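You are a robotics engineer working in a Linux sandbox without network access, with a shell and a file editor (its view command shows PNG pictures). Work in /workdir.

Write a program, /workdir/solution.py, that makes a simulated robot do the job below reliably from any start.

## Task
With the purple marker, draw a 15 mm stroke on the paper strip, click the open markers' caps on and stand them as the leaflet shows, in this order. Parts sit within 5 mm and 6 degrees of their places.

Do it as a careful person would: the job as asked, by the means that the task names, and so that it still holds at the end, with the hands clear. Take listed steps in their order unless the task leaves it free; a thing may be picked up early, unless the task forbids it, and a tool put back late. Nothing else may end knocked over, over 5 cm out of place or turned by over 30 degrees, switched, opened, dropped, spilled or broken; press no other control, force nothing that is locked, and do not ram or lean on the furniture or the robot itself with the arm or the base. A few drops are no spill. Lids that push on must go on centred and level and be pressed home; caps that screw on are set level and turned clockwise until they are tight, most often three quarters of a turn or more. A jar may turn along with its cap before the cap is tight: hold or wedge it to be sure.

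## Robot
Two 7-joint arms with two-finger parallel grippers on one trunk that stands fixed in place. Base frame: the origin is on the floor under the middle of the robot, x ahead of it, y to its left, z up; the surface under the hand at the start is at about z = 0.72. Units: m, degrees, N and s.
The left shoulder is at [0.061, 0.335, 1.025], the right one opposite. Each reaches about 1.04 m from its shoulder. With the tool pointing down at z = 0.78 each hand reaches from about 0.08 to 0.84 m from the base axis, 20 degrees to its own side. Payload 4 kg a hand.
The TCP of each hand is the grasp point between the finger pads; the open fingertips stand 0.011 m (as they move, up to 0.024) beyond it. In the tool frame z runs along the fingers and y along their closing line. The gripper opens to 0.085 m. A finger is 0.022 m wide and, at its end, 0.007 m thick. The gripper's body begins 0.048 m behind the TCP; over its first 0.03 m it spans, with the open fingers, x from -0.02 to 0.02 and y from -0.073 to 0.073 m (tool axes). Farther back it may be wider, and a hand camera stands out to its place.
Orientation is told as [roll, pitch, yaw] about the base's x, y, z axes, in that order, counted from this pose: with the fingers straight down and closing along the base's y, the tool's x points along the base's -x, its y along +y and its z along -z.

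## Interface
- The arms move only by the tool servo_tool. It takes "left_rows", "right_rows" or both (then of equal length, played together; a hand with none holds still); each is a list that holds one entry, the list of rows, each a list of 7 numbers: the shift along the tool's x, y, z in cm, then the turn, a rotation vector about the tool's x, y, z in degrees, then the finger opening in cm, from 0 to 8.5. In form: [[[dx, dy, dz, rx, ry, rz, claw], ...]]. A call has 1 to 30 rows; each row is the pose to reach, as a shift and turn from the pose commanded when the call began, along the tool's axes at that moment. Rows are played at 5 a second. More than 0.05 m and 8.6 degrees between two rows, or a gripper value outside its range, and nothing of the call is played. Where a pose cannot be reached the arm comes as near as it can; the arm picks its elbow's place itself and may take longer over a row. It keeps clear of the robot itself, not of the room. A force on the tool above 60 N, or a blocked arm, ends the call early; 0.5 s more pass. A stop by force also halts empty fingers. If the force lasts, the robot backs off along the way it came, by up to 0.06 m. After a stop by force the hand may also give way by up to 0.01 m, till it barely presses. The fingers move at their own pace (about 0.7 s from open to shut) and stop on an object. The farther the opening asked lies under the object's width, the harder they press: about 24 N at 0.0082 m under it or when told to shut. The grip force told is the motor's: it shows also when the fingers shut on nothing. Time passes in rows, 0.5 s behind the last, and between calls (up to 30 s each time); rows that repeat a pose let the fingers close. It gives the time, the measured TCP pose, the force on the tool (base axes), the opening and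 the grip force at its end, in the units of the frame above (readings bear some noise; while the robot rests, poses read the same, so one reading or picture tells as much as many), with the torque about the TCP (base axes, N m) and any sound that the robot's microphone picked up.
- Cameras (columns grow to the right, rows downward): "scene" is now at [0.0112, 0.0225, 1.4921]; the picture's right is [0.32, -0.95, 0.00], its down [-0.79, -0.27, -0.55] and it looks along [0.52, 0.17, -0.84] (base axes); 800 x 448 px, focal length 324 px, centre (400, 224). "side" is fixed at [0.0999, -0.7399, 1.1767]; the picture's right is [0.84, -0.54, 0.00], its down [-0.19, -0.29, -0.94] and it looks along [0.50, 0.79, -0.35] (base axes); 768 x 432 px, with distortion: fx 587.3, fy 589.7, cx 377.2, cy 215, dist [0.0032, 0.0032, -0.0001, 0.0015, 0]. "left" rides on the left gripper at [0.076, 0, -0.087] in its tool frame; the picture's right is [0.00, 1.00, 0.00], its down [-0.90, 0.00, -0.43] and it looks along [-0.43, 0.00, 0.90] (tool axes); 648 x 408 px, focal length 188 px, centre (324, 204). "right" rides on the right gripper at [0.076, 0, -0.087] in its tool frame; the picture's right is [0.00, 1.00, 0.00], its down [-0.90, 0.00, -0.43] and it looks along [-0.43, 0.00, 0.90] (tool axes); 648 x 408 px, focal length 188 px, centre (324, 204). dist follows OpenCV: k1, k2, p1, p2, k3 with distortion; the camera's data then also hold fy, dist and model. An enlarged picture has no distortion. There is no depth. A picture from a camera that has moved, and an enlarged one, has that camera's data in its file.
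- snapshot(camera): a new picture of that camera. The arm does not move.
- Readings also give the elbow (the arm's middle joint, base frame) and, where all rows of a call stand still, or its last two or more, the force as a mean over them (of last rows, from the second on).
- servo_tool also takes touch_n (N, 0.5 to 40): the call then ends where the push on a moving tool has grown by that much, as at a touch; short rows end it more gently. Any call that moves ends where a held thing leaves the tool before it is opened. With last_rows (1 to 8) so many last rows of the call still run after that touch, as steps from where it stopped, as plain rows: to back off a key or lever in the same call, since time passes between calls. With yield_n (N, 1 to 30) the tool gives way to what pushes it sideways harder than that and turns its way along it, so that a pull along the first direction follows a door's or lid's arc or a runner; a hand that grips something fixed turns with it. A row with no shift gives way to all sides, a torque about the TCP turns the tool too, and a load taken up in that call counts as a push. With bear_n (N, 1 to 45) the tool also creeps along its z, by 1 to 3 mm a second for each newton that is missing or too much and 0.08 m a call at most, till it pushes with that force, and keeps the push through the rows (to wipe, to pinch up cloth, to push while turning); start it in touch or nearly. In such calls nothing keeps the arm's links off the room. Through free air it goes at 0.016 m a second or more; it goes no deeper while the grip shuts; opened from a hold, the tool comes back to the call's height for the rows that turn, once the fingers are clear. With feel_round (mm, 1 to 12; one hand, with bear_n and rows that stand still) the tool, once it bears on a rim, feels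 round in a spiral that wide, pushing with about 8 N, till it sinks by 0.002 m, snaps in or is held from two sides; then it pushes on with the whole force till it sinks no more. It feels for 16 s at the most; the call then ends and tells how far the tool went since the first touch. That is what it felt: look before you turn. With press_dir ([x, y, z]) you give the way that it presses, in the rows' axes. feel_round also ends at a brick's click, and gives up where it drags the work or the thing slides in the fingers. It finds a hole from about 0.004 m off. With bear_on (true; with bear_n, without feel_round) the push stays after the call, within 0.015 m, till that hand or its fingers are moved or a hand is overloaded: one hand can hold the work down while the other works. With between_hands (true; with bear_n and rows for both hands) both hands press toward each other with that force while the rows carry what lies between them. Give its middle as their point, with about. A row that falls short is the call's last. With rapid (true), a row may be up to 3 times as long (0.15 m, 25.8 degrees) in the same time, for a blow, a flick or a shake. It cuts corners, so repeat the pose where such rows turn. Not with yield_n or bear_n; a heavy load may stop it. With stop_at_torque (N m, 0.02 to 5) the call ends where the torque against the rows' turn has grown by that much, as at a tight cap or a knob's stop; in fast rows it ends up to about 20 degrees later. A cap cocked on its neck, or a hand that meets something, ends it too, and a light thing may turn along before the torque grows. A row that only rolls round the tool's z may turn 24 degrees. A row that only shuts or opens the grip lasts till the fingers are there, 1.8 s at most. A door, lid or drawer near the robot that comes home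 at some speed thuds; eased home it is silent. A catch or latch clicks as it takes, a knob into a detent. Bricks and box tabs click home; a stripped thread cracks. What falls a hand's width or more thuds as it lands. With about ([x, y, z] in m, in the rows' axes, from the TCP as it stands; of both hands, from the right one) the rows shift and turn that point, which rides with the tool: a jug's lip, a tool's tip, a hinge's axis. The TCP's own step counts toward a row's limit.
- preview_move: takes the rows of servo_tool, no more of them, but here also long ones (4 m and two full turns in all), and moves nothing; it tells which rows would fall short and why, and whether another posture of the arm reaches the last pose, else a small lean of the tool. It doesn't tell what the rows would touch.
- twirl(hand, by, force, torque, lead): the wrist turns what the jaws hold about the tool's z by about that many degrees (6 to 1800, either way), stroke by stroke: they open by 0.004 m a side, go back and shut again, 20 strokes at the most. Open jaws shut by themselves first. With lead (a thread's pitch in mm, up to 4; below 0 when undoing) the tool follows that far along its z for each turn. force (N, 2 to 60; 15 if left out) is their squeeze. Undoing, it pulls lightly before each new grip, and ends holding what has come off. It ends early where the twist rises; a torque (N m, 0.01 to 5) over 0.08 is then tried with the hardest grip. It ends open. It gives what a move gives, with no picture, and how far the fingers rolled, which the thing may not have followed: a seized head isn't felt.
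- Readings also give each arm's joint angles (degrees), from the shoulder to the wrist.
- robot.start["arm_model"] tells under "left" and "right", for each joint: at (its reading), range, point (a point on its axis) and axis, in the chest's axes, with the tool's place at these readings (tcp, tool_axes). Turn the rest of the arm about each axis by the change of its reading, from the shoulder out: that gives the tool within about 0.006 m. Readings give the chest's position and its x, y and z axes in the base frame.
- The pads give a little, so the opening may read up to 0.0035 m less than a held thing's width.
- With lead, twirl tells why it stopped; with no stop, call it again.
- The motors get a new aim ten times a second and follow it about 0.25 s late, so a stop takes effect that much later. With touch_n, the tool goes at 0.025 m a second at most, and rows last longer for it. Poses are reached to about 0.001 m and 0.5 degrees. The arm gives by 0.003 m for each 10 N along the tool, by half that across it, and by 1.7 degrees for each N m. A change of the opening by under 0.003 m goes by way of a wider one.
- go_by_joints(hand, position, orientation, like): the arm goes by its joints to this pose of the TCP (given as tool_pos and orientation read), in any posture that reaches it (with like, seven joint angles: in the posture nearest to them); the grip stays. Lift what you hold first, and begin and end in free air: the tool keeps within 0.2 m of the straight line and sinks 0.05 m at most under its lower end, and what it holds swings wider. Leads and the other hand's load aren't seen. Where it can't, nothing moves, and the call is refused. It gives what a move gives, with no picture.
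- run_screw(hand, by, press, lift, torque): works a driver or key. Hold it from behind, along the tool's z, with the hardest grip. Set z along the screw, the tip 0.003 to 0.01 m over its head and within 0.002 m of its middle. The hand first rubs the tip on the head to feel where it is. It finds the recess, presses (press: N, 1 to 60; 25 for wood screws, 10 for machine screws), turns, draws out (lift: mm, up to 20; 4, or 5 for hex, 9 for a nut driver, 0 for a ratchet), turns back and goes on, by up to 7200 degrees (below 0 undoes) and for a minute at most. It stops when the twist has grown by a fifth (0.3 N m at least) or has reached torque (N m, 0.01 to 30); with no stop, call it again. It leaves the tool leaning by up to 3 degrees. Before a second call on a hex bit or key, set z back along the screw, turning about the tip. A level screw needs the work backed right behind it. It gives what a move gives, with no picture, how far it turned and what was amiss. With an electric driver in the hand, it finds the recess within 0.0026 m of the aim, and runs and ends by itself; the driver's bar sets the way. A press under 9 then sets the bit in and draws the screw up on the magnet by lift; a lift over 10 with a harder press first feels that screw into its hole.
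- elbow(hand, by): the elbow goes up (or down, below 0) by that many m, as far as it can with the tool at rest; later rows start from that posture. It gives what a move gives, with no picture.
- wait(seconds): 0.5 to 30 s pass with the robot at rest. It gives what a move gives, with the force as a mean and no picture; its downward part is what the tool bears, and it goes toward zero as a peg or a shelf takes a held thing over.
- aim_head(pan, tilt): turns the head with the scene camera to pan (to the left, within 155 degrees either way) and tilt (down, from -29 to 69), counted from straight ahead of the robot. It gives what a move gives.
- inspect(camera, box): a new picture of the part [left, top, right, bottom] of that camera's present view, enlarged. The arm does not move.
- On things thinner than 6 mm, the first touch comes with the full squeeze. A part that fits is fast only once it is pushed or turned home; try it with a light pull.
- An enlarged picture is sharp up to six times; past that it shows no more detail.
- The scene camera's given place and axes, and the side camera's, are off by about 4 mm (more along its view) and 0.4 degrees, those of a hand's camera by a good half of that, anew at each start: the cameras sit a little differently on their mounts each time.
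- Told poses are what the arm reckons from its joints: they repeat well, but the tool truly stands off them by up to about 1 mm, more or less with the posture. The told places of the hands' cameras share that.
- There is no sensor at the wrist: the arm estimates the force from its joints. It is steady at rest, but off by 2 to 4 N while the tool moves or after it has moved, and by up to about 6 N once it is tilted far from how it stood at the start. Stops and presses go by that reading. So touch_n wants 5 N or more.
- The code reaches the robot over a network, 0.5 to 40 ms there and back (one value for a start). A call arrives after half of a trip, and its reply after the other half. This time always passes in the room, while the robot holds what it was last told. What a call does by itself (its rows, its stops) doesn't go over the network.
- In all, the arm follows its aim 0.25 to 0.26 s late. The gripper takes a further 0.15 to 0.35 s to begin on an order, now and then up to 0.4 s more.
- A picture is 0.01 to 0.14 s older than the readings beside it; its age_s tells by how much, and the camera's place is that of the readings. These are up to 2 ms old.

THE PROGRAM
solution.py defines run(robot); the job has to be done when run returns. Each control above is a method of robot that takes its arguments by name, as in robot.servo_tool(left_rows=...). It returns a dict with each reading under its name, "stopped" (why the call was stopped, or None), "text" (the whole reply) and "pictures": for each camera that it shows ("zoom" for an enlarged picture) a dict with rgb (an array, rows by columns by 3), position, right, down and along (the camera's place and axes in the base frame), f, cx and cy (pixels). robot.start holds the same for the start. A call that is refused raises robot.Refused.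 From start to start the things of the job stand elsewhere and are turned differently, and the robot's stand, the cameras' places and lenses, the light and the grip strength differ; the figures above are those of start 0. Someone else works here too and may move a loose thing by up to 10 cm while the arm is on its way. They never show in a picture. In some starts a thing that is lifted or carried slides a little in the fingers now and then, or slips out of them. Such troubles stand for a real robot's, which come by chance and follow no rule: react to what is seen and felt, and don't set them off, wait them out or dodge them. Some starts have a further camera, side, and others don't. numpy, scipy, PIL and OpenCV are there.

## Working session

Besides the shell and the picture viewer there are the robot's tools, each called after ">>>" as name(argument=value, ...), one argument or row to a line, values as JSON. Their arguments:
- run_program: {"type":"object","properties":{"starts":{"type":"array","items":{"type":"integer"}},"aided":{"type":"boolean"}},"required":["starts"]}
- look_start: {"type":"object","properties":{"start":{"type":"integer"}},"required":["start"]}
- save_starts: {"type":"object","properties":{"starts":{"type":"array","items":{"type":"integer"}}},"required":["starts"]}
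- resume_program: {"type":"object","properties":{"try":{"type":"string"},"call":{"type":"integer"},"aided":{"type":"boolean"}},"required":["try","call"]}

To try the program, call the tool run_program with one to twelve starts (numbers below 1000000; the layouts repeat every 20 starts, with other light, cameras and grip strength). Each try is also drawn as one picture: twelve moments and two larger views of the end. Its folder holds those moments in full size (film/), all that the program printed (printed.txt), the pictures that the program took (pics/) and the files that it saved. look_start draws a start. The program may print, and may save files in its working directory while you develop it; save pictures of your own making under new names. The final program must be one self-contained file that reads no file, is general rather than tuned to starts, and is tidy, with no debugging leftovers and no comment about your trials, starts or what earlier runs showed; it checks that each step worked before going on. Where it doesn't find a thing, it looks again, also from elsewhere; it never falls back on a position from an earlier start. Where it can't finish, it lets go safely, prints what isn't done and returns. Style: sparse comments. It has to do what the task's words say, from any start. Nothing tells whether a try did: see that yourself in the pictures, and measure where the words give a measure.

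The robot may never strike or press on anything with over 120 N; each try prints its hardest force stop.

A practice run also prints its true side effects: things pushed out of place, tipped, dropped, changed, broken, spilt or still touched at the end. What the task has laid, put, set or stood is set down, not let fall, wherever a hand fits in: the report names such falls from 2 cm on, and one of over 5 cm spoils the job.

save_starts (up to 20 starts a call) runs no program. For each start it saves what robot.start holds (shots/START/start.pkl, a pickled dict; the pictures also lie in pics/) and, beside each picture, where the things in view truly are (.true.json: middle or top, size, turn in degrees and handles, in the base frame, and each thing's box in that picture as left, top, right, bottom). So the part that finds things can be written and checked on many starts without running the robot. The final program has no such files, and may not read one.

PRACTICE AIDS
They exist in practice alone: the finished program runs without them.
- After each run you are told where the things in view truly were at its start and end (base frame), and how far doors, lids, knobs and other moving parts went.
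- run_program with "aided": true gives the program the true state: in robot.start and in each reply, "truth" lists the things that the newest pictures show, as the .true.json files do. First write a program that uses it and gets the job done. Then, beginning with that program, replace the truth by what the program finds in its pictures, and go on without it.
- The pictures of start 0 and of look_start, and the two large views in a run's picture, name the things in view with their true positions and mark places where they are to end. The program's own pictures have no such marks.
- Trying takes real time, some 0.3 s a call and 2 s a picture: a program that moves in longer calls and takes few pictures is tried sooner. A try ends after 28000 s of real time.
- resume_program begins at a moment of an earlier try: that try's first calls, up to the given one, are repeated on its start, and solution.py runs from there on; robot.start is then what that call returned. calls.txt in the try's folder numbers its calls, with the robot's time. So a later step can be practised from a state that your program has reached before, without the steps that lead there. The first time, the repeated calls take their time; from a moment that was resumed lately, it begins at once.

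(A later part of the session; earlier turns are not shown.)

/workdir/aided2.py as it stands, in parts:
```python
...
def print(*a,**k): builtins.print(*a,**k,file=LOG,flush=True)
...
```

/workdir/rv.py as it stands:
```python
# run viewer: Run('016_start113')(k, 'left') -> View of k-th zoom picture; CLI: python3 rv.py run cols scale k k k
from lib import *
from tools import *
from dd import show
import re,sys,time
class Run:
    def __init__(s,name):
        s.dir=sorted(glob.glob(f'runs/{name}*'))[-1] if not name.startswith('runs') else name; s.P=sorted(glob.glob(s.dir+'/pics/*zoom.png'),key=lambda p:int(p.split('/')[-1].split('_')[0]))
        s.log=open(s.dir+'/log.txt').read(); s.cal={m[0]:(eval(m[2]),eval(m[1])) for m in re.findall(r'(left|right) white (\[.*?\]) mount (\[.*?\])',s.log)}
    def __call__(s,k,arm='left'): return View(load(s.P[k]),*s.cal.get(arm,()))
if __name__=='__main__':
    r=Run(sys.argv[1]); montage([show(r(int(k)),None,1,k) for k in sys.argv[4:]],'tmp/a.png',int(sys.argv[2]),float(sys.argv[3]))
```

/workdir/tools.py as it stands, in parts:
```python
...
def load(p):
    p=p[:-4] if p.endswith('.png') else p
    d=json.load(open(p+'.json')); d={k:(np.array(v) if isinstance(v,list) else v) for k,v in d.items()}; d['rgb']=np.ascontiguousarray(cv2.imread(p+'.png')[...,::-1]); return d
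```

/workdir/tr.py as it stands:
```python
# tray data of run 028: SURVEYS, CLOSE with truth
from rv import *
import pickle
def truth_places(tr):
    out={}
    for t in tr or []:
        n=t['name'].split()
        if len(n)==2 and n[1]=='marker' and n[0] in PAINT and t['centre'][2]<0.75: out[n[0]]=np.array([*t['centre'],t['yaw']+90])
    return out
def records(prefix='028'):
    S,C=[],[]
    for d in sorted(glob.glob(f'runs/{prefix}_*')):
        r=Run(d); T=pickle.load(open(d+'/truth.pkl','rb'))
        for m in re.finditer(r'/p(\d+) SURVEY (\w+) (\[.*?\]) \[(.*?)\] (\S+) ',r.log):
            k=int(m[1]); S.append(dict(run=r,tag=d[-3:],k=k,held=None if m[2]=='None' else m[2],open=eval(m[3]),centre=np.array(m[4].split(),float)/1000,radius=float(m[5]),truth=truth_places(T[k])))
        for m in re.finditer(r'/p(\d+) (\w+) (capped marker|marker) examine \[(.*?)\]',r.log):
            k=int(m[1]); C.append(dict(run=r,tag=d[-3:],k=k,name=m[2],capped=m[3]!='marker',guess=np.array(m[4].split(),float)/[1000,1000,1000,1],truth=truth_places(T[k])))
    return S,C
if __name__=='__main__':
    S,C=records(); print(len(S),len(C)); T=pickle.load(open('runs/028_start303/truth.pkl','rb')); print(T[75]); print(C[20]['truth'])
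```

```bash
cd /workdir; grep " laid \|regrip\| slot \|capped marker close\|SETBACK" runs/029_start330/log.txt | head -50 | cut -c1-150; echo; for f in runs/029_*/log.txt; do grep " laid " $f | head -8 | sed 's/.*laid \[\(.*\)\] \[.*/\1/' | awk '{printf "%s ", $3}'; echo; done
```

```text
074/p19 slot 5 5 0.08041 [-1.1  1.3 -0.1]
078/p19 purple laid [ 0.7 -0.9  2.7] [-1.0, -1.1, 1.0]
081/p20 purple capped marker close [ 517.1 -214.4  738.6    2.1] 0.7772 purple 0.008662
121/p29 slot 5 5 -0.05517 [1.5 0.1 1.6]
125/p29 yellow laid [ 0.4 -0.   2.9] [-0.8, -0.1, 0.0]
128/p30 yellow capped marker close [ 522.2 -307.2  739.1    2.4] 0.7787 yellow 0.1578
163/p37 slot 5 5 -0.08087 [ 1.8 -0.6  1.2]
167/p37 orange laid [-0.4  0.6  2.7] [0.2, 0.0, 0.9]
170/p38 orange capped marker close [ 517.2 -156.1  739.2    2.2] 0.7914 orange 0.2319
205/p45 slot 5 5 -0.03698 [ 2.1 -0.2  1.7]
209/p45 pink laid [-0.9  0.7  3.5] [0.0, -0.7, 0.3]
211/p46 pink regrip ([-57.9   0.1  12.8] [1.   0.   0.02]) 0.5855
213/p46 pink laid [ 0.5 -0.4  2.9] [-0.7, -0.7, 1.1]
216/p47 pink capped marker close [ 524.9 -374.1  739.7    2. ] 0.7354 pink 0.2447
251/p54 slot 6 6 -0.067 [1.6 0.5 1.3]
255/p54 lime laid [ 1.1 -0.6  3.9] [-0.3, 0.0, 0.7]
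257/p55 lime regrip ([-58.6  -0.4  13.5] [1.   0.   0.03]) 0.6159
259/p55 lime laid [-0.1 -0.2  3. ] [-1.5, -0.9, 1.3]
261/p56 lime regrip ([-58.2   0.   12.7] [1.    0.    0.024]) 0.634
263/p56 lime laid [ 0.3 -0.5  3.8] [0.1, -0.8, 0.5]
265/p57 lime regrip ([-58.5   0.1  12.8] [1.    0.    0.031]) 0.638
265/p57 SETBACK ('lime',) the lime marker does not go into its slot
278/p58 slot 6 6 -0.05773 [1.2 0.6 1.1]
282/p58 lime laid [ 0.7 -0.4  3.3] [-0.3, -0.6, 0.2]
284/p59 lime regrip ([-58.2   0.1  12.4] [1.   0.   0.03]) 0.6563
286/p59 lime laid [-0.2 -0.5  3.8] [-1.1, -1.1, 0.4]
288/p60 lime regrip ([-58.6   0.1  12.4] [0.999 0.    0.037]) 0.6288
290/p60 lime laid [-0.1 -0.8  3.4] [0.3, -0.4, 0.2]
292/p61 lime regrip ([-57.8   0.   11.4] [0.999 0.    0.032]) 0.6615
292/p61 SETBACK ('lime',) the lime marker does not go into its slot
305/p62 slot 6 6 -0.08406 [1.4 0.3 1.1]
309/p62 lime laid [1.  0.5 4.1] [0.0, 0.0, -0.1]
311/p63 lime regrip ([-58.7   0.   11.8] [0.999 0.    0.045]) 0.6411
313/p63 lime laid [ 0.2 -0.5  3.5] [-0.6, -0.1, 1.0]
315/p64 lime regrip ([-58.5   0.1  11.5] [0.999 0.    0.048]) 0.6331
317/p64 lime laid [ 0.2 -1.   3.4] [0.4, -0.5, 1.7]
319/p65 lime regrip ([-58.3   0.1  11.3] [0.999 0.    0.047]) 0.6302
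319/p65 SETBACK ('lime',) the lime marker does not go into its slot
332/p66 slot 6 6 -0.002157 [-0.9  0.   0.1]
336/p66 lime laid [ 1.3 -0.8  3.5] [-1.4, -0.5, 1.3]
338/p67 lime regrip ([-58.6   0.1  11.4] [0.999 0.    0.051]) 0.6219
340/p67 lime laid [ 0.7 -0.2  3.2] [0.1, -0.5, 0.0]
342/p68 lime regrip ([-58.6   0.1  11.1] [0.998 0.    0.061]) 0.6277
344/p68 lime laid [ 0.1 -0.7  3. ] [-1.2, -0.5, -0.4]
346/p69 lime regrip ([-58.7   0.   10.7] [0.998 0.    0.062]) 0.6379
346/p69 SETBACK ('lime',) the lime marker does not go into its slot
359/p70 slot 6 6 -0.04846 [-1.1 -0.1  0.1]
363/p70 lime laid [ 1.  -0.9  3.1] [0.4, -0.9, -0.5]
365/p71 lime regrip ([-58.6   0.1  10.2] [0.998 0.    0.07 ]) 0.6434
367/p71 lime laid [-0.7 -0.8  3. ] [1.1, -1.4, 1.8]

-0.2 5.3 -0.1 -0.4 2.5 1.7 -0.1 0.6 
-0.6 -0.5 1.4 -0.4 -0.2 2.2 0.5 0. 
0.3 1. 0.6 1.2 -0.1 0.2 -0.2 6.6 
0.6 -0.9 -3. -2. 2.2 -2.5 3. 3.3 
1.1 -0.4 2.1 0.9 -1.2 -0.7 0.5 1.8 
-0.1 0.1 -0.4 -0.2 0.7 0.1 -0.3 0.3 
4.6 1.4 2.6 -2.2 -1.4 5.1 6.6 1.9 
-1.9 -1.8 -1.5 -2. -1.7 -1.7 0.3 -1.8 
-1.1 -0.8 -0.9 -0.8 -0.8 -0.6 -1.3 -0.3 
2.7 2.9 2.7 3.5 2.9 3.9 3. 3.8 
```

```bash
cd /workdir; grep -B12 -A3 "SETBACK" runs/029_start324/log.txt | grep -v "  marker\|  capped" | cut -c1-170; echo; grep -B8 "in the way" runs/029_start330/log.txt | cut -c1-190; echo; for f in runs/029_*/log.txt; do echo -n "${f:14:3}: "; grep " depth " $f | awk '{printf "%d ", $3*1000}'; echo -n " zero: "; grep -c "hole \[[^]]*\] 0 " $f; grep "left joints" $f | awk -F'[][,]' '{printf "%d/%d ", $2, $3}' | cut -c1-200; echo; done; grep -h "drawn" runs/029_*/log.txt | cut -c9- | tr '\n' ';'; grep -c go_by_joints runs/029*/calls.txt
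```

```text
341/p73 slot 5 5 0.05228 [-0.6 -0.2 -2. ]
345/p73   >> servo_tool t 656.1 stopped in row 8 (right hand): the force on the tool changed by as much as was asked; the commanded pose now lies on the row's line, as fa
345/p73 right not arrived [-0.8  1.8 10. ] 
345/p73 brown laid [-0.8  1.8  3. ] [0.4, 2.6, 3.4]
348/p74 brown capped marker examine [ 507.  -316.   739.6   -2.6]
348/p74 brown capped marker close [ 507.2 -317.4  738.1   -2.5] 0.722 brown 0.1522
349/p74 right joints [-129.1, -16.2, -121.4, 103.7, -20.6, 48.8, 15.2]
352/p75 grey cap [0.41] [537.1 390.7 728. ]
355/p76 grey cap close [540.8 387.7 728. ] 0
355/p76 SETBACK ('grey',) the grey cap is not where it was
358/p76 left joints [-10.6, 11.9, 4.8, 101.7, -17.4, 52.0, 49.2]
362/p76 right joints [-9.7, 11.0, -21.1, 104.0, 10.5, 46.5, -16.4]
366/p76 left joints [-10.9, 12.0, 4.6, 101.6, -17.4, 52.1, 49.3]

1207/p213 grey before passing ([-58.   0.  15.] [1. 0. 0.])
1207/p213 grey pass ([-58.4  -0.1  13.1] [1.   0.   0.01]) 0.4676
1211/p214 grey cap close [551.4  69.1 992. ] 0.4271
1214/p214 left gap 0.0164
1217/p214 right joints [-32.7, 15.3, -50.1, 103.7, 22.3, 48.2, -26.7]
1222/p215 stand [571.1  62.6 766.4 -22.8] 0.5631 0.793
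1224/p215   >> servo_tool t 1913 stopped in row 6 (left hand): the force on the tool changed by as much as was asked; the commanded pose now lies on the row's line, as far along as the tool 
1224/p215 left not arrived [ 0.6  1.  61.4] 
1224/p215 SETBACK ('grey',) something is in the way of the hole

320: 35 35 35 35 35 35 35 35  zero: 0
-26/12 -34/13 -27/18 -26/12 -25/12 -22/12 -20/16 -17/12 -16/12 -15/12 -14/11 -13/11 -10/16 -9/11 -6/16 -3/11 -3/12 0/12 -4/11 -5/11 -7/12 -8/11 -6/11 -7/12 -8/11 -9/12 -15/11 

321: 35 35 35 35 35 35 35 35  zero: 0
-34/13 -37/14 -29/27 -33/13 -26/23 -26/12 -22/25 -20/12 -17/23 -15/12 -14/21 -12/11 -10/24 -8/11 -8/24 -4/11 -4/22 -1/12 -9/11 -15/12 -19/12 -24/12 -32/13 -42/15 -50/17 -57/20 -59/21 

322: 35 35 35 35 35 35 35 35  zero: 0
-32/13 -33/14 -24/23 -25/12 -23/17 -20/12 -16/22 -14/12 -11/17 -11/12 -9/16 -7/12 -4/22 -1/12 0/22 6/12 7/17 10/12 5/12 1/12 -2/11 -6/11 -12/11 -16/12 -21/12 -25/12 -27/13 

324: 35 35 35 35 35 35 35 35  zero: 0
-34/13 -33/14 -28/20 -28/13 -28/14 -24/12 -21/19 -19/12 -18/14 -16/12 -18/13 -17/12 -13/19 -11/11 -11/18 -9/11 -10/11 -10/12 -7/13 -5/12 -13/11 -17/12 -23/12 -28/12 -36/14 -43/15 -50/17 -56/19 -57/20 

325: 35 35 35 35 35 35 35 35  zero: 0
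-30/13 -33/14 -26/19 -26/12 -24/13 -21/12 -20/18 -17/12 -15/12 -14/12 -14/12 -15/12 -11/18 -8/12 -7/17 -5/11 -4/12 -3/12 -5/11 -8/11 -11/12 -12/12 -16/12 -20/12 -23/12 -23/12 -28/12 

326: 35 35 35 35 35 35 35 35  zero: 0
-33/13 -37/14 -37/14 -35/21 -37/13 -40/15 -38/14 -37/21 -38/14 -37/14 -36/13 -38/14 -37/14 -33/20 -34/13 -32/20 -33/13 -33/14 -33/13 -39/14 -47/16 -54/18 -57/20 -62/23 -46/16 -53/17 -58/21 -60/22 

327: 35 35 35 35 35 -2 35 35 35  zero: 0
-31/13 -33/14 -26/19 -24/12 -23/14 -22/12 -18/19 -16/12 -16/13 -14/12 -12/13 -12/12 -8/18 -6/12 -4/18 -1/11 0/13 -1/12 -7/11 -13/11 -18/12 -24/12 -29/13 -36/13 -42/15 -47/16 -50/17 

328: 35 35 35 35 35 35 35 35  zero: 0
-21/12 -38/14 -42/15 -42/15 -48/16 -47/16 -51/18 -50/17 -49/17 -48/17 -48/16 -47/16 -47/16 -46/16 -48/17 -49/16 -47/16 -47/16 -50/17 -56/20 -60/22 -41/15 -45/16 -46/16 -48/16 -46/16 -60/22 

329: 35 35 35 0 35 35 35 35 35  zero: 0
-35/13 -35/14 -27/26 -27/12 -22/22 -20/12 -16/24 -15/12 -11/21 -9/11 -9/21 -6/12 -5/24 -1/11 0/24 7/12 6/22 12/13 3/11 -3/12 -10/12 -19/12 -25/12 -32/13 -41/14 -50/17 -51/17 

330: 30 35 35 35 35 35 35 35  zero: 0
-31/13 -36/14 -37/17 -36/14 -39/14 -37/14 -36/17 -36/13 -34/13 -34/13 -37/14 -36/14 -36/13 -35/13 -35/13 -34/13 -34/13 -33/13 -33/13 -33/13 -32/13 -32/13 -29/15 -27/12 -26/12 -26/12 -26/12 -26/12 -25/

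drawn 0.0006 0.01573;drawn 0.0006 0.0157;drawn 0.0006 0.01608;drawn 0.0006 0.01601;drawn 0.0006 0.01603;drawn 0.0006 0.016;drawn 0.0006 0.01633;drawn 0.0006 0.01599;drawn 0.0006 0.01624;drawn 0.0006 0.01657;runs/029_start320/calls.txt:14
runs/029_start321/calls.txt:14
runs/029_start322/calls.txt:5
runs/029_start324/calls.txt:13
runs/029_start325/calls.txt:10
runs/029_start326/calls.txt:14
runs/029_start327/calls.txt:7
runs/029_start328/calls.txt:14
runs/029_start329/calls.txt:7
runs/029_start330/calls.txt:14
```

```bash
cd /workdir; cat > t49.py <<'E'
from tr import *
import sys
for d in sorted(glob.glob(f'runs/{sys.argv[1]}_*')):
    r=Run(d); T=pickle.load(open(d+'/truth.pkl','rb')); rows=[]
    for m in re.finditer(r'/p(\d+) WIDE \[(.*?)\] \[(.*?)\] (\S+)\n(?:.*\n)*?.*? (\w+) hole \[(.*?)\] (\S+) (\S+) \(\[(.*?)\] \[(.*?)\]\) (\S+) off \[(.*?)\]',r.log):
        f=lambda s:np.array(s.split(),float)
        rows.append([*(f(m[3])-f(m[2]))[:2],*(f(m[6])-f(m[2]))[:2],float(m[4]),float(m[7]),float(m[8]),float(m[11])])
    a=np.array(rows); print(d[-3:],len(a),'wide-prev',a[:,:2].mean(0).round(1),a[:,:2].std(0).round(1),'close-prev',a[:,2:4].mean(0).round(1),a[:,2:4].std(0).round(1),'min scores',a[:,4:].min(0).round(2).tolist())
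E
python3 t49.py 029
```

```text
320 9 wide-prev [ 0.7 -0.1] [0.6 0.2] close-prev [ 0.5 -0.1] [0.3 0.2] min scores [0.51, 0.52, 0.5, 0.52]
321 8 wide-prev [ 0.4 -0.5] [0.2 0.2] close-prev [ 0.4 -0.5] [0.4 0.3] min scores [0.49, 0.49, 0.64, 0.47]
322 8 wide-prev [ 0.2 -1.1] [0.3 0.8] close-prev [ 0.2 -0.7] [0.4 0.4] min scores [0.52, 0.55, 0.73, 0.48]
324 8 wide-prev [-0.2 -0.4] [0.1 0.3] close-prev [-0.2 -0.3] [0.3 0.2] min scores [0.47, 0.53, 0.81, 0.47]
325 8 wide-prev [0.3 0.1] [0.2 0.3] close-prev [ 0.4 -0.1] [0.3 0.2] min scores [0.58, 0.55, 0.78, 0.48]
326 8 wide-prev [0.6 0.6] [0.6 0.3] close-prev [0.6 0.5] [0.6 0.3] min scores [0.57, 0.54, 0.78, 0.5]
327 11 wide-prev [ 0.  -0.2] [0.4 0.2] close-prev [ 0.  -0.3] [0.3 0.3] min scores [0.5, 0.5, 0.69, 0.45]
328 9 wide-prev [ 0.2 -0.6] [0.5 0.7] close-prev [ 0.2 -0.7] [0.6 0.7] min scores [0.53, 0.53, 0.5, 0.48]
329 9 wide-prev [ 0.2 -0.4] [0.3 0.3] close-prev [ 0.1 -0.3] [0.5 0.2] min scores [0.57, 0.55, 0.67, 0.46]
330 8 wide-prev [0.3 0.4] [0.3 0.4] close-prev [0.2 0.4] [0.3 0.5] min scores [0.55, 0.57, 0.67, 0.51]
```

```bash
cd /workdir && ls && wc -l src/*.py && cat ed.py && cat build.sh && cat src/g_job.py
```

```text
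__pycache__
aided1.py
aided2.py
an1.py
base.py
blind.py
body.py
build.sh
cal.py
d8.py
dd.py
dr.py
drawonly.py
drops.py
ed.py
exp.py
faults.py
keep
lg.py
lib.py
mkf.py
p1.txt
pics
runs
rv.py
shots
show.py
solution.py
spy.py
src
start0
t10.py
t11.py
t12.py
t13.py
t14.py
t15.py
t16.py
t17.py
t18.py
t19.py
t2.py
t20.py
t21.py
t22.py
t23.py
t24.py
t25.py
t26.py
t27.py
t28.py
t29.py
t3.py
t30.py
t31.py
t32.py
t33.py
t34.py
t35.py
t36.py
t37.py
t38.py
t39.py
t4.py
t40.py
t41.py
t42.py
t43.py
t44.py
t45.py
t46.py
t47.py
t48.py
t49.py
t5.py
t6.py
t7.py
t8.py
t9.py
t_mount.py
t_ov.py
tmp
tools.py
tr.py
vw.py
  163 src/a_core.py
   19 src/b0_dev.py
   14 src/b_mount.py
   88 src/c_shapes.py
  345 src/d_find.py
  173 src/f_arm.py
  483 src/g_job.py
 1285 total
def sub(path, old, new):
    path='src/'+path+'.py'; s=open(path).read(); assert s.count(old)==1, (path, s.count(old), old); open(path,'w').write(s.replace(old,new))
def between(path, a, b, new):
    path='src/'+path+'.py'; s=open(path).read(); i=s.index(a); j=s.index(b,i) if b else len(s); open(path,'w').write(s[:i]+new+s[j:])
cd /workdir
cat src/*.py > solution.py
sed "s#^LOG = open('log.txt', 'a')#LOG = open('/dev/null', 'a') if not __import__('os').environ.get('V') else __import__('sys').stdout#" solution.py > lib.py


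MEETING = np.array([0.55, 0.07, TABLE + 0.3])
OFFERING, FACING_IT = facing(65, -90), facing(-70, -90)
# Where each kind of thing is looked for first, and the radius of a close look.
REGIONS = {'stand': ((0.58, 0.1), 0.14), 'paper': ((0.65, 0), 0.18), 'marker': ((0.54, -0.22), 0.11), 'cap': ((0.54, 0.38), 0.09)}
STROKE, INK_WIDTH = 0.015, 0.0018


def square(centre, size):
    return [centre + [x * size, y * size, 0] for x, y in ((0, 0), (1, 1), (1, -1), (-1, 1), (-1, -1))]


class Job:
    def __init__(self, robot):
        self.left = Arm(robot, 'left', -25, (0.52, 0.38, HIGH), (0.061, 0.335, 1.025), [0, 30, 0, 70, 0, 80, 0])
        self.right = Arm(robot, 'right', 0, (0.52, -0.28, HIGH), (0.061, -0.335, 1.025), [20, 30, 10, 70, 0, 80, 0])
        self.places, self.mislaid, self.tried = {}, {}, []
        self.stand, self.tray = Stand(), Tray()
        self.drawn = False

    def seek(self, arm, kind, finder, name):
        """Where a thing is now: look where its kind was last seen, then more widely, then from elsewhere."""
        def look(spot, size):
            view = arm.survey(spot, size)
            found = finder(view, spot, 1.3 * size)
            if found:
                self.places[kind] = np.mean([place[:3] for place in found.values()], 0)
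            return view, found

        region, radius = REGIONS[kind]
        region = at_height(region, TABLE)
        views = [(self.places[kind], radius), (self.places[kind], 0.2)] if kind in self.places else []
        for spot, size in views + [(spot, 0.2) for spot in square(region, 0.11)]:
            view, found = look(spot, size)
            if found:
                closer = self.places[kind]
                if name in found and np.linalg.norm(found[name][:2] - closer[:2]) > 1.2 * radius:
                    closer = found[name][:3]
                if size > radius or np.linalg.norm((closer - spot)[:2]) > 0.04:
                    view, found = look(closer, radius)
            if name in found:
                return view, found[name]
        if arm.lost_at is None:
            arm.lost_at = region
        raise Setback(f'the {kind} is not to be seen')

    def seek_stand(self):
        return self.seek(self.left, 'stand', self.stand.find, 'stand')

    def read_dots(self):
        view, place = self.seek_stand()
        dots = placed(place, DOTS)
        colours = view.colours(dots, view.pixels(0.001, dots))
        holes = named(list(range(len(DOTS))), colours, DOT_PAINT, 0.8)
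        note('dots', holes, [round(float(unlike(colours[k], DOT_PAINT[n])), 2) for n, k in holes.items()])  #DEV
        self.left.park()
        if len(holes) < len(PAINT):
            raise Setback('the dots on the stand are not clear')
        self.stand.holes = holes

    def examine(self, arm, part, name, place):
        """Where exactly a part lies under the hand."""
        view = arm.look(place[:3] + np.outer([-0.53, 0.53], part.shape.length * heading(place[3])), 0.012)
        note(name, part.name, 'examine', place)  #DEV
        place, score = fit_either_way(view, part, name, place, [4, 4, 5, 2])
        colour = paint_of(view, part, place)
        note(name, part.name, 'close', place, score, likest(colour, part.paints), unlike(colour, part.paints[name]))  #DEV
        if score < 0.45 or not is_painted(colour, part.paints, name):
            raise Setback(f'the {name} {part.name} is not where it was')
        return place

    def take_lying(self, arm, part, name, place):
        """Take a part that lies on its side, with the camera toward its upper end; gives the place where it lay."""
        arm.claw = 0.021
        for _ in range(2):
            way = heading(place[3])
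            hover, axes = place[:3] - 0.008 * way + 0.062 * UP, facing(place[3])
            arm.travel(at_height(hover, STAND_TOP + STANDING + 0.035), axes)
            arm.go((hover, axes), touch_n=15)
            place = self.examine(arm, part, name, place)
            if heading(place[3]) @ way > 0:
                break
        else:
            raise Setback(f'it is not clear which way the {name} {part.name} lies')
        thing, axes = lying(place, part.shape.length), facing(place[3])
        tcp = at_height(thing.foot + part.held_at * thing.axis, max(place[2] + 0.015, TABLE + 0.0255))
        arm.go((tcp + 0.03 * UP, axes))
        if not arm.follow([(tcp, axes)], step=0.005, touch_n=10):
            if arm.tcp[2] > tcp[2] + 0.012:
                raise Setback(f'something is in the way of the {name} {part.name}')
            arm.go((arm.tcp + 0.001 * UP, arm.axes))
            thing.foot[2] = max(thing.foot[2], arm.tcp[2] - 0.017)
        arm.take(thing)
        arm.source = thing, axes
        return place

    def take_upright(self, name, foot, below=0):
        """Take an upright cap with the left hand; below is how much marker it has under its mouth."""
        arm = self.left
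        arm.claw = 0.028
        reach = 0.024 * UP - arm.lean @ PADS
        arm.travel(foot + reach + 0.05 * UP, arm.lean)
        foot, clearness, _ = fit_cap(arm.look(foot + CAP.length * UP, 0.04), foot, name)
        note(name, 'cap close', foot, clearness)  #DEV
        if clearness < 0.27:
            raise Setback(f'the {name} cap is not where it was')
        arm.go((foot + reach + 0.035 * UP, arm.lean))
        arm.go((foot + reach, arm.lean), step=0.01, touch_n=10)
        arm.take(Pose(foot - below * UP, UP))
        arm.source = arm.held(), arm.lean

    def recover(self, arm, part, name):
        """Look round where the hand lost or missed a part, and pick it up if it lies there."""
        if arm.lost_at is None:
            return False
        steps = sorted(itertools.product((0, 0.16, -0.16), repeat=2), key=np.linalg.norm)
        for spot in at_height(arm.lost_at, TABLE) + np.pad(steps, [(0, 0), (0, 1)]):
            if spot[0] > 0.36 and abs(spot[1] - arm.rest[1]) < 0.45 and arm.reaches(spot, arm.lean):
                try:
                    place = find_fallen(arm.survey(spot, 0.09 + part.shape.length / 2), spot, 0.14, part, name)
                    if place is not None and arm.reaches(place, TOOL_DOWN):
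                        self.take_lying(arm, part, name, place)
                        return True
                except Setback as setback:
                    print(f'{setback}; looking on')
                    note('SETBACK (recover)', setback)  #DEV
        return False

    def take_from_tray(self, part, name):
        _, place = self.seek(self.right, 'marker', self.tray.find, name)
        self.tray.slots[name] = self.take_lying(self.right, part, name, place)

    def take_marker(self, name):
        if self.right.grip is None:
            if not self.recover(self.right, OPEN_MARKER, name):
                self.take_from_tray(OPEN_MARKER, name)
            self.right.park()

    def take_cap(self, name):
        arm = self.left
        if arm.grip is None:
            if not self.recover(arm, LOOSE_CAP, name):
                _, foot = self.seek(arm, 'cap', partial(find_caps, names=self.tray.open, avoid=self.tried), name)
                self.tried.append(foot)
                self.take_upright(name, foot)
            arm.go((arm.tcp + 0.03 * UP, arm.axes), step=0.01)
            arm.park()

    def take_capped(self, name):
        """Get a capped marker into a hand; one that has slipped may lie on either side, or have landed on its foot."""
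        left, right = self.left, self.right
        if left.grip is not None or right.grip is not None:
            return
        spot = left.lost_at = right.lost_at = right.lost_at if left.lost_at is None else left.lost_at
        if spot is not None:
            for arm, part in ((right, CAPPED_MARKER), (left, CAPPED_MARKER._replace(held_at=BARREL + LOOSE_CAP.held_at))):
                (left if arm is right else right).park()
                if self.recover(arm, part, name):
                    return arm.park()
            if left.reaches(spot, left.lean):
                found = find_caps(left.survey(spot, 0.15), spot, 0.12, [name], TABLE + 0.004 + BARREL)
                if name in found:
                    return self.take_upright(name, found[name], BARREL)
            left.park()
        self.take_from_tray(CAPPED_MARKER, name)
        right.park()

    def plan_stroke(self):
        """The stroke's middle and direction, the marker's lean, and a spot to hold the strip unless the stand pins it."""
        left, right = self.left, self.right
        _, place = self.seek_stand()
        view, paper = self.seek(left, 'paper', find_paper, 'paper')
        stand = placed(place, lines(CORNERS, np.roll(CORNERS, 1, 0), 12)).reshape(-1, 3)
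        patch = np.array([(x, y, 0) for x in np.linspace(-1, 1, 9) for y in (-1, 0, 1)])

        def bare(spot, size):
            return paper_likeness(view, placed(np.append(spot, paper[3]), patch * [size, 0.01, 0])).min() > 0.3

        spots = placed(paper, np.array([[(x, y, 0) for x in np.arange(-0.13, 0.131, 0.01)] for y in (0.02, 0.005, -0.01, -0.022)]))
        holds = [spot for spot in np.vstack(spots) if bare(spot, 0.008) and apart(spot[None], stand) > 0.042 and left.reaches(spot, left.lean)]
        options = []
        for middle, lean in itertools.product([spot for spot in np.vstack(spots[:2]) if bare(spot, 0.025)], (-85, -100, -115, -130)):
            hand = middle + np.outer(np.linspace(-0.07, 0.16, 24), heading(lean))
            room = apart(hand[:15], stand)
            if room > 0.025 and right.reaches(middle - 0.04 * heading(lean), facing(lean, 45)):
                free = [spot for spot in holds if spot[0] < middle[0] and apart(np.linspace(spot, middle), stand) > 0.02
                        and apart(hand, spot + np.outer([-0.09, -0.04, 0, 0.05], left.ahead)) > 0.1]
                hold = min(free, key=lambda spot: np.linalg.norm(spot - middle), default=None)
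                span = 0.5 if hold is None else np.linalg.norm(hold - middle)
                merit = min(room, 0.04) - 0.1 * span + 0.3 * (middle - paper[:3]) @ heading(paper[3] + 90) - 1e-4 * abs(lean + 100)
                options.append((merit, middle, lean, hold))
        if not options:
            raise Setback('no free place on the paper')
        _, middle, lean, hold = max(options, key=lambda option: option[0])
        way = heading(paper[3])
        note('stroke', middle, lean, 'hold', hold, len(options), len(holds))  #DEV
        # The stroke leads away from what holds the strip, so that the strip stays taut.
        return middle, way * np.sign((middle - (place[:3] if hold is None else hold)) @ way), facing(lean, 45), hold

    def hold_paper(self, spot):
        arm = self.left
        arm.claw = 0
        tcp = spot - arm.lean @ FINGERTIPS
        arm.travel(tcp + 0.04 * UP, arm.lean)
        arm.follow([(tcp + 0.006 * UP, arm.lean)], step=0.005, touch_n=8)
        arm.follow([(arm.tcp, arm.axes)], hold=8, bear_n=7, bear_on=True, press_dir=(-UP @ arm.axes).tolist())
        note('hold', np.array(arm.reply['left_tool_pos']) - tcp, arm.reply['left_contact_force'])  #DEV
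        if arm.reply['left_tool_pos'][2] > tcp[2] + 0.012:
            raise Setback('the fingertips are not on the paper')

    def stroke(self):
        arm = self.right
        middle, way, axes, hold = self.plan_stroke()
        if hold is None:
            self.left.park()
        else:
            self.hold_paper(hold)

        def nib_at(point):
            return arm.pose_for(MARKER.length, point, axes, axes[:, 0])

        start, travel = middle - STROKE / 2 * way, STROKE + 0.001
        arm.travel(*nib_at(start + 0.09 * UP))
        arm.go(nib_at(start + 0.035 * UP), step=0.01, touch_n=8)
        if paper_likeness(arm.look(middle, 0.03), middle + np.outer(np.linspace(-0.015, 0.015, 7), way)).mean() < 0.5:
            raise Setback('the paper is not where it was')
        for press in (0.0006, 0.001, 0.002, 0.003):
            if arm.follow([nib_at(start + 0.012 * UP)], step=0.003, touch_n=6) and arm.follow([nib_at(start - 0.012 * UP)], step=0.001, touch_n=5):
                raise Setback('the nib does not meet the paper')
            down = arm.tcp - press * UP
            end = down + travel * way
            note('touch', arm.tcp - nib_at(start)[0], arm.reply['right_contact_force'], arm.reply['left_contact_force'])  #DEV
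            arm.go(*[(tcp, arm.axes) for tcp in (down, end, end, end + 0.011 * UP)], nib_at(start + 0.035 * UP), step=0.006)
            length = inked(arm.look(middle, 0.03), middle, way) - INK_WIDTH
            note('drawn', press, length)  #DEV
            if length > STROKE - 0.0005:
                return
            if length > 0.7 * STROKE:
                travel += min(STROKE + 0.0005 - length, 0.002)
        raise Setback('the stroke is too short')

    def draw(self):
        if not self.drawn:
            self.take_marker('purple')
            self.stroke()
            self.drawn = True
        self.right.park()
        self.left.park()

    def offer(self):
        self.right.travel(*self.right.pose_for(MARKER.length, MEETING, OFFERING))

    def left_axes(self):
        """The left hand meets the right one level if its load lies across the fingers."""
        return FACING_IT if self.left.crosswise() else self.left.lean

    def line_up(self):
        """Bring cap and nib together and measure both grips with both cameras."""
        left, right, axes = self.left, self.right, self.left_axes()
        ahead = np.cross(UP, axes[:, 1])
        waiting = MEETING + 0.02 * UP - 0.015 * ahead
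        self.offer()
        left.travel(*left.pose_for(0, waiting, axes))
        for _ in range(4):
            above = left.look([waiting + 0.036 * UP, MEETING - 0.04 * UP], 0.012)
            beside = right.look([waiting + 0.02 * UP - 0.007 * ahead, MEETING - 0.13 * UP], 0.012)
            right.grip, marker_score = fit_grip(right.grip, [0.002, 0.0015, 0.0004, 1.5], [6, 3, 0, 9], MARKER, beside, MARKER_TOP, above)
            left.grip, cap_score = fit_grip(left.grip, [0.002, 0.0015, 0.0004, 3], [5, 4, 0, 5], CAP, above, CAP_MOUTH, beside)
            note('meet', right.grip, marker_score, left.grip, cap_score)  #DEV
            if min(marker_score, cap_score) < 0.33:
                raise Setback('cap or marker do not show in the fingers')
            offer, wait = right.pose_for(MARKER.length, MEETING, OFFERING), left.pose_for(0, waiting, axes)
            if max(np.linalg.norm(offer[0] - right.tcp), np.linalg.norm(wait[0] - left.tcp)) < 0.003:
                break
            left.go((left.tcp + 0.015 * UP, left.axes))
            right.go(offer)
            left.go(wait)

    def cap(self, name):
        """Push the cap on till it snaps; both hands then hold the marker."""
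        left = self.left
        self.take_cap(name)
        self.take_marker(name)
        self.line_up()
        marker, axes = self.right.held(), self.left_axes()
        nib = marker.foot + MARKER.length * marker.axis
        left.go(left.pose_for(0, nib + 0.008 * marker.axis, axes, marker.axis), hold=1)
        left.follow([left.pose_for(0, nib - 0.038 * marker.axis, axes, marker.axis)], step=0.005, touch_n=14)
        note('click', left.held().foot - nib, left.reply.get('heard'), left.reply['left_contact_force'])  #DEV
        if 'snap' not in str(left.reply.get('heard')):
            left.go((left.tcp + (0.02 + (nib - left.held().foot) @ marker.axis) * marker.axis, left.axes), step=0.005)
            raise Setback(f'the {name} cap did not click on')
        self.tray.open.remove(name)
        left.grip = Pose(left.grip.foot - BARREL * left.grip.axis, left.grip.axis)

    def pass_to_right(self):
        """The right hand takes over the capped marker by its barrel."""
        left, right = self.left, self.right
        if right.grip is None:
            left.travel(*left.pose_for(MARKER.length, MEETING, self.left_axes()))
            marker, right.claw = left.held(), 0.04
            tcp = marker.foot + OPEN_MARKER.held_at * marker.axis - OFFERING @ PADS
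            right.travel(tcp - 0.08 * OFFERING[:, 2], OFFERING)
            right.go((tcp, OFFERING), step=0.01, touch_n=10)
            right.take(marker)
        left.withdraw()

    def lay_down(self, name):
        """Lay the capped marker back in its slot, let go and see that it lies there."""
        arm = self.right
        self.take_capped(name)
        if self.left.grip is not None:
            self.pass_to_right()
        _, slot = self.seek(arm, 'marker', partial(self.tray.find_slot, held=name), name)
        way = heading(slot[3])

        def over(height):
            return arm.pose_for(CAPPED.length / 2, slot[:3] + height * UP, facing(slot[3]), way)

        arm.travel(*over(0.06))
        for _ in range(3):
            arm.go(over(0.02), step=0.01, hold=1, touch_n=10)
            if arm.follow([over(-0.007)], step=0.003, touch_n=6):
                raise Setback('the tray is not where it was')
            note(name, 'laid', arm.tcp - over(0)[0], arm.reply['right_contact_force'])  #DEV
            if arm.tcp[2] < over(0.003)[0][2]:
                break
            arm.go(over(0.03), step=0.01)
            view = arm.look(slot[:3] + 0.03 * UP + np.outer([-0.08, 0.08], way), 0.012)
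            arm.grip, _ = fit_grip(arm.grip, [0.002, 0.0015, 0.0004, 1.5], [6, 2, 0, 8], CAPPED, view)
            note(name, 'regrip', arm.grip, _)  #DEV
        else:
            raise Setback(f'the {name} marker does not go into its slot')
        arm.jaws(0.021)
        self.left.lost_at, arm.lost_at = None, slot[:3]
        arm.go((arm.tcp + 0.047 * UP, facing(slot[3])), step=0.015)
        self.examine(arm, CAPPED_MARKER, name, slot)
        arm.lost_at = None
        arm.park()

    def pass_to_left(self, name):
        """The left hand takes over the capped marker by its cap."""
        left, right = self.left, self.right
        self.offer()
        left.claw = 0.028
        left.travel(MEETING + 0.05 * UP - left.lean @ PADS, left.lean)
        above = left.look([MEETING + 0.01 * UP, MEETING - 0.04 * UP], 0.025)
        beside = right.look([MEETING + 0.02 * UP, MEETING - 0.13 * UP], 0.012)
        note(name, 'before passing', right.grip)  #DEV
        right.grip, _ = fit_grip(right.grip, [0.002, 0.0015, 0.0004, 1.5], [6, 3, 0, 9], CAPPED, beside, CAPPED_TOP, above)
        note(name, 'pass', right.grip, _)  #DEV
        right.go(right.pose_for(MARKER.length, MEETING, OFFERING))
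        self.take_upright(name, MEETING - (MARKER.length - BARREL) * UP, BARREL)

    def hang(self, name):
        """Get the capped marker to hang from the left hand alone, along its fingers."""
        left, right = self.left, self.right
        self.take_capped(name)
        if left.crosswise():
            self.pass_to_right()
        if left.grip is None:
            self.pass_to_left(name)
        if right.grip is not None:
            right.withdraw()
            left.sense()

    def insert(self, name):
        """Lower the hanging marker into its hole, let go and see that it stands."""
        arm, stand = self.left, self.stand
        _, place = self.seek_stand()
        hole = stand.hole(place, name)
        arm.travel(*arm.pose_for(0, hole + (STANDING + 0.015) * UP, arm.lean))
        for _ in range(6):
            if not arm.follow([arm.pose_for(0, hole + 0.012 * UP, arm.lean)], step=0.01, touch_n=6):
                if arm.held().foot[2] > hole[2] + 0.03:
                    raise Setback('something is in the way of the hole')
                arm.go((arm.tcp + 0.015 * UP, arm.axes))
            view = arm.look([hole, hole + 0.15 * UP], 0.022)
            note('WIDE', place, *stand.fit(arm.look(hole, 0.1), place))  #DEV
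            place, stand_score = stand.fit(view, place)
            if stand_score == 0:
                place, stand_score = stand.fit(arm.look(hole, 0.1), place)
            arm.grip, score = fit_grip(arm.grip, [0.002, 0.0015, 0.0004, 0.6], [4, 2, 0, 12], HANGING, view)
            hole = stand.hole(place, name)
            off = arm.held().foot - hole
            note(name, 'hole', place, stand_score, stand.agrees(view, place, name), arm.grip, score, 'off', off)  #DEV
            if 0 < stand_score < 0.4 or stand.agrees(view, place, name) < 0.3 or score < 0.33:
                raise Setback('the marker and its hole do not show')
            if np.linalg.norm(off[:2]) < 0.003:
                arm.go(arm.pose_for(0, hole + 0.006 * UP, arm.lean), hold=1, touch_n=10)
                arm.follow([arm.pose_for(0, hole - (HOLE_DEPTH - 0.003) * UP, arm.lean)], step=0.008, touch_n=6)
                depth = hole[2] - arm.held().foot[2]
                note('depth', depth, arm.reply['left_contact_force'])  #DEV
                if depth > HOLE_DEPTH - 0.01:
                    break
                arm.go((arm.tcp + (depth + 0.012) * UP, arm.axes), step=0.01)
        else:
            raise Setback(f'the {name} marker does not go into its hole')
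        arm.jaws(0.026)
        arm.lost_at = hole
        arm.go((arm.tcp + 0.06 * UP, arm.axes), step=0.015)
        if not stand.has(arm.look(hole + STANDING * UP, 0.04), place, name):
            raise Setback(f'the {name} marker does not stand in its hole')

    def stands(self, name, place):
        arm, top = self.left, self.stand.hole(place, name) + STANDING * UP
        arm.travel(top + 0.05 * UP - arm.lean @ PADS, arm.lean)
        return self.stand.has(arm.look(top, 0.04), place, name)

    def stand_up(self, name):
        left, right = self.left, self.right
        released = left.grip is None and right.grip is None and left.lost_at is not None
        if not (released and self.stands(name, self.seek_stand()[1])):
            self.hang(name)
            self.insert(name)
        left.park()
        self.stand.stood.append(name)

    def review(self):
        _, place = self.seek_stand()
        self.stand.stood = [name for name in self.stand.stood if self.stands(name, place)]
        self.left.park()

    def regroup(self):
        """See what each hand still holds and take both out of the way; one may have to wait for the other."""
        for arm in (self.left, self.right, self.left):
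            with suppress(Setback):
                arm.sense()
            with suppress(Setback):
                arm.follow([(arm.tcp + 0.05 * UP, arm.axes)])
                arm.park()

    def let_go(self, capped):
        """Set down what the hands hold where it came from."""
        for pass_over in (capped, capped, False):
            with suppress(Setback):
                if pass_over and self.left.grip is not None:
                    self.pass_to_right()
                for arm in (self.left, self.right):
                    if arm.grip is not None:
                        arm.put_back()
            self.regroup()

    def persist(self, step, *names):
        """Try a step till it works, starting over from what the hands hold; if it never does, let go."""
        for _ in range(6):
            try:
                step(*names)
                return True
            except Setback as setback:
                print(f'{setback}; looking again')
                note('SETBACK', names, setback)  #DEV
                self.regroup()
        self.let_go(capped=step in (self.lay_down, self.stand_up))
        return False

    def attend(self, name, *steps):
        """Take a marker through some steps, and remember where its parts were lost if one fails."""
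        self.left.lost_at, self.right.lost_at = self.mislaid.get(name, (None, None))
        all(self.persist(step, name) for step in steps)
        self.mislaid[name] = self.left.lost_at, self.right.lost_at

    def undone(self):
        return (['draw the stroke'] * (not self.drawn) + [f'cap the {name} marker' for name in self.tray.open]
                + [f'stand the {name} marker' for name in PAINT if name not in self.stand.stood])


def run(robot):
    robot = Counted(robot)  #DEV
    job = Job(robot)
    if all(job.persist(step) for step in (job.left.prepare, job.right.prepare, job.read_dots, job.draw)):
        # A second round finds more room among the parts that are left.
        for _ in range(2):
            for name in list(job.tray.open):
                job.attend(name, job.cap, job.lay_down)
        for _ in range(2):
            waiting = [name for name in PAINT if name not in job.tray.open + job.stand.stood]
            for name in waiting:
                job.attend(name, job.stand_up)
            if waiting:
                job.persist(job.review)
    print('Not done: ' + ', '.join(job.undone()) if job.undone() else 'All done.')
```

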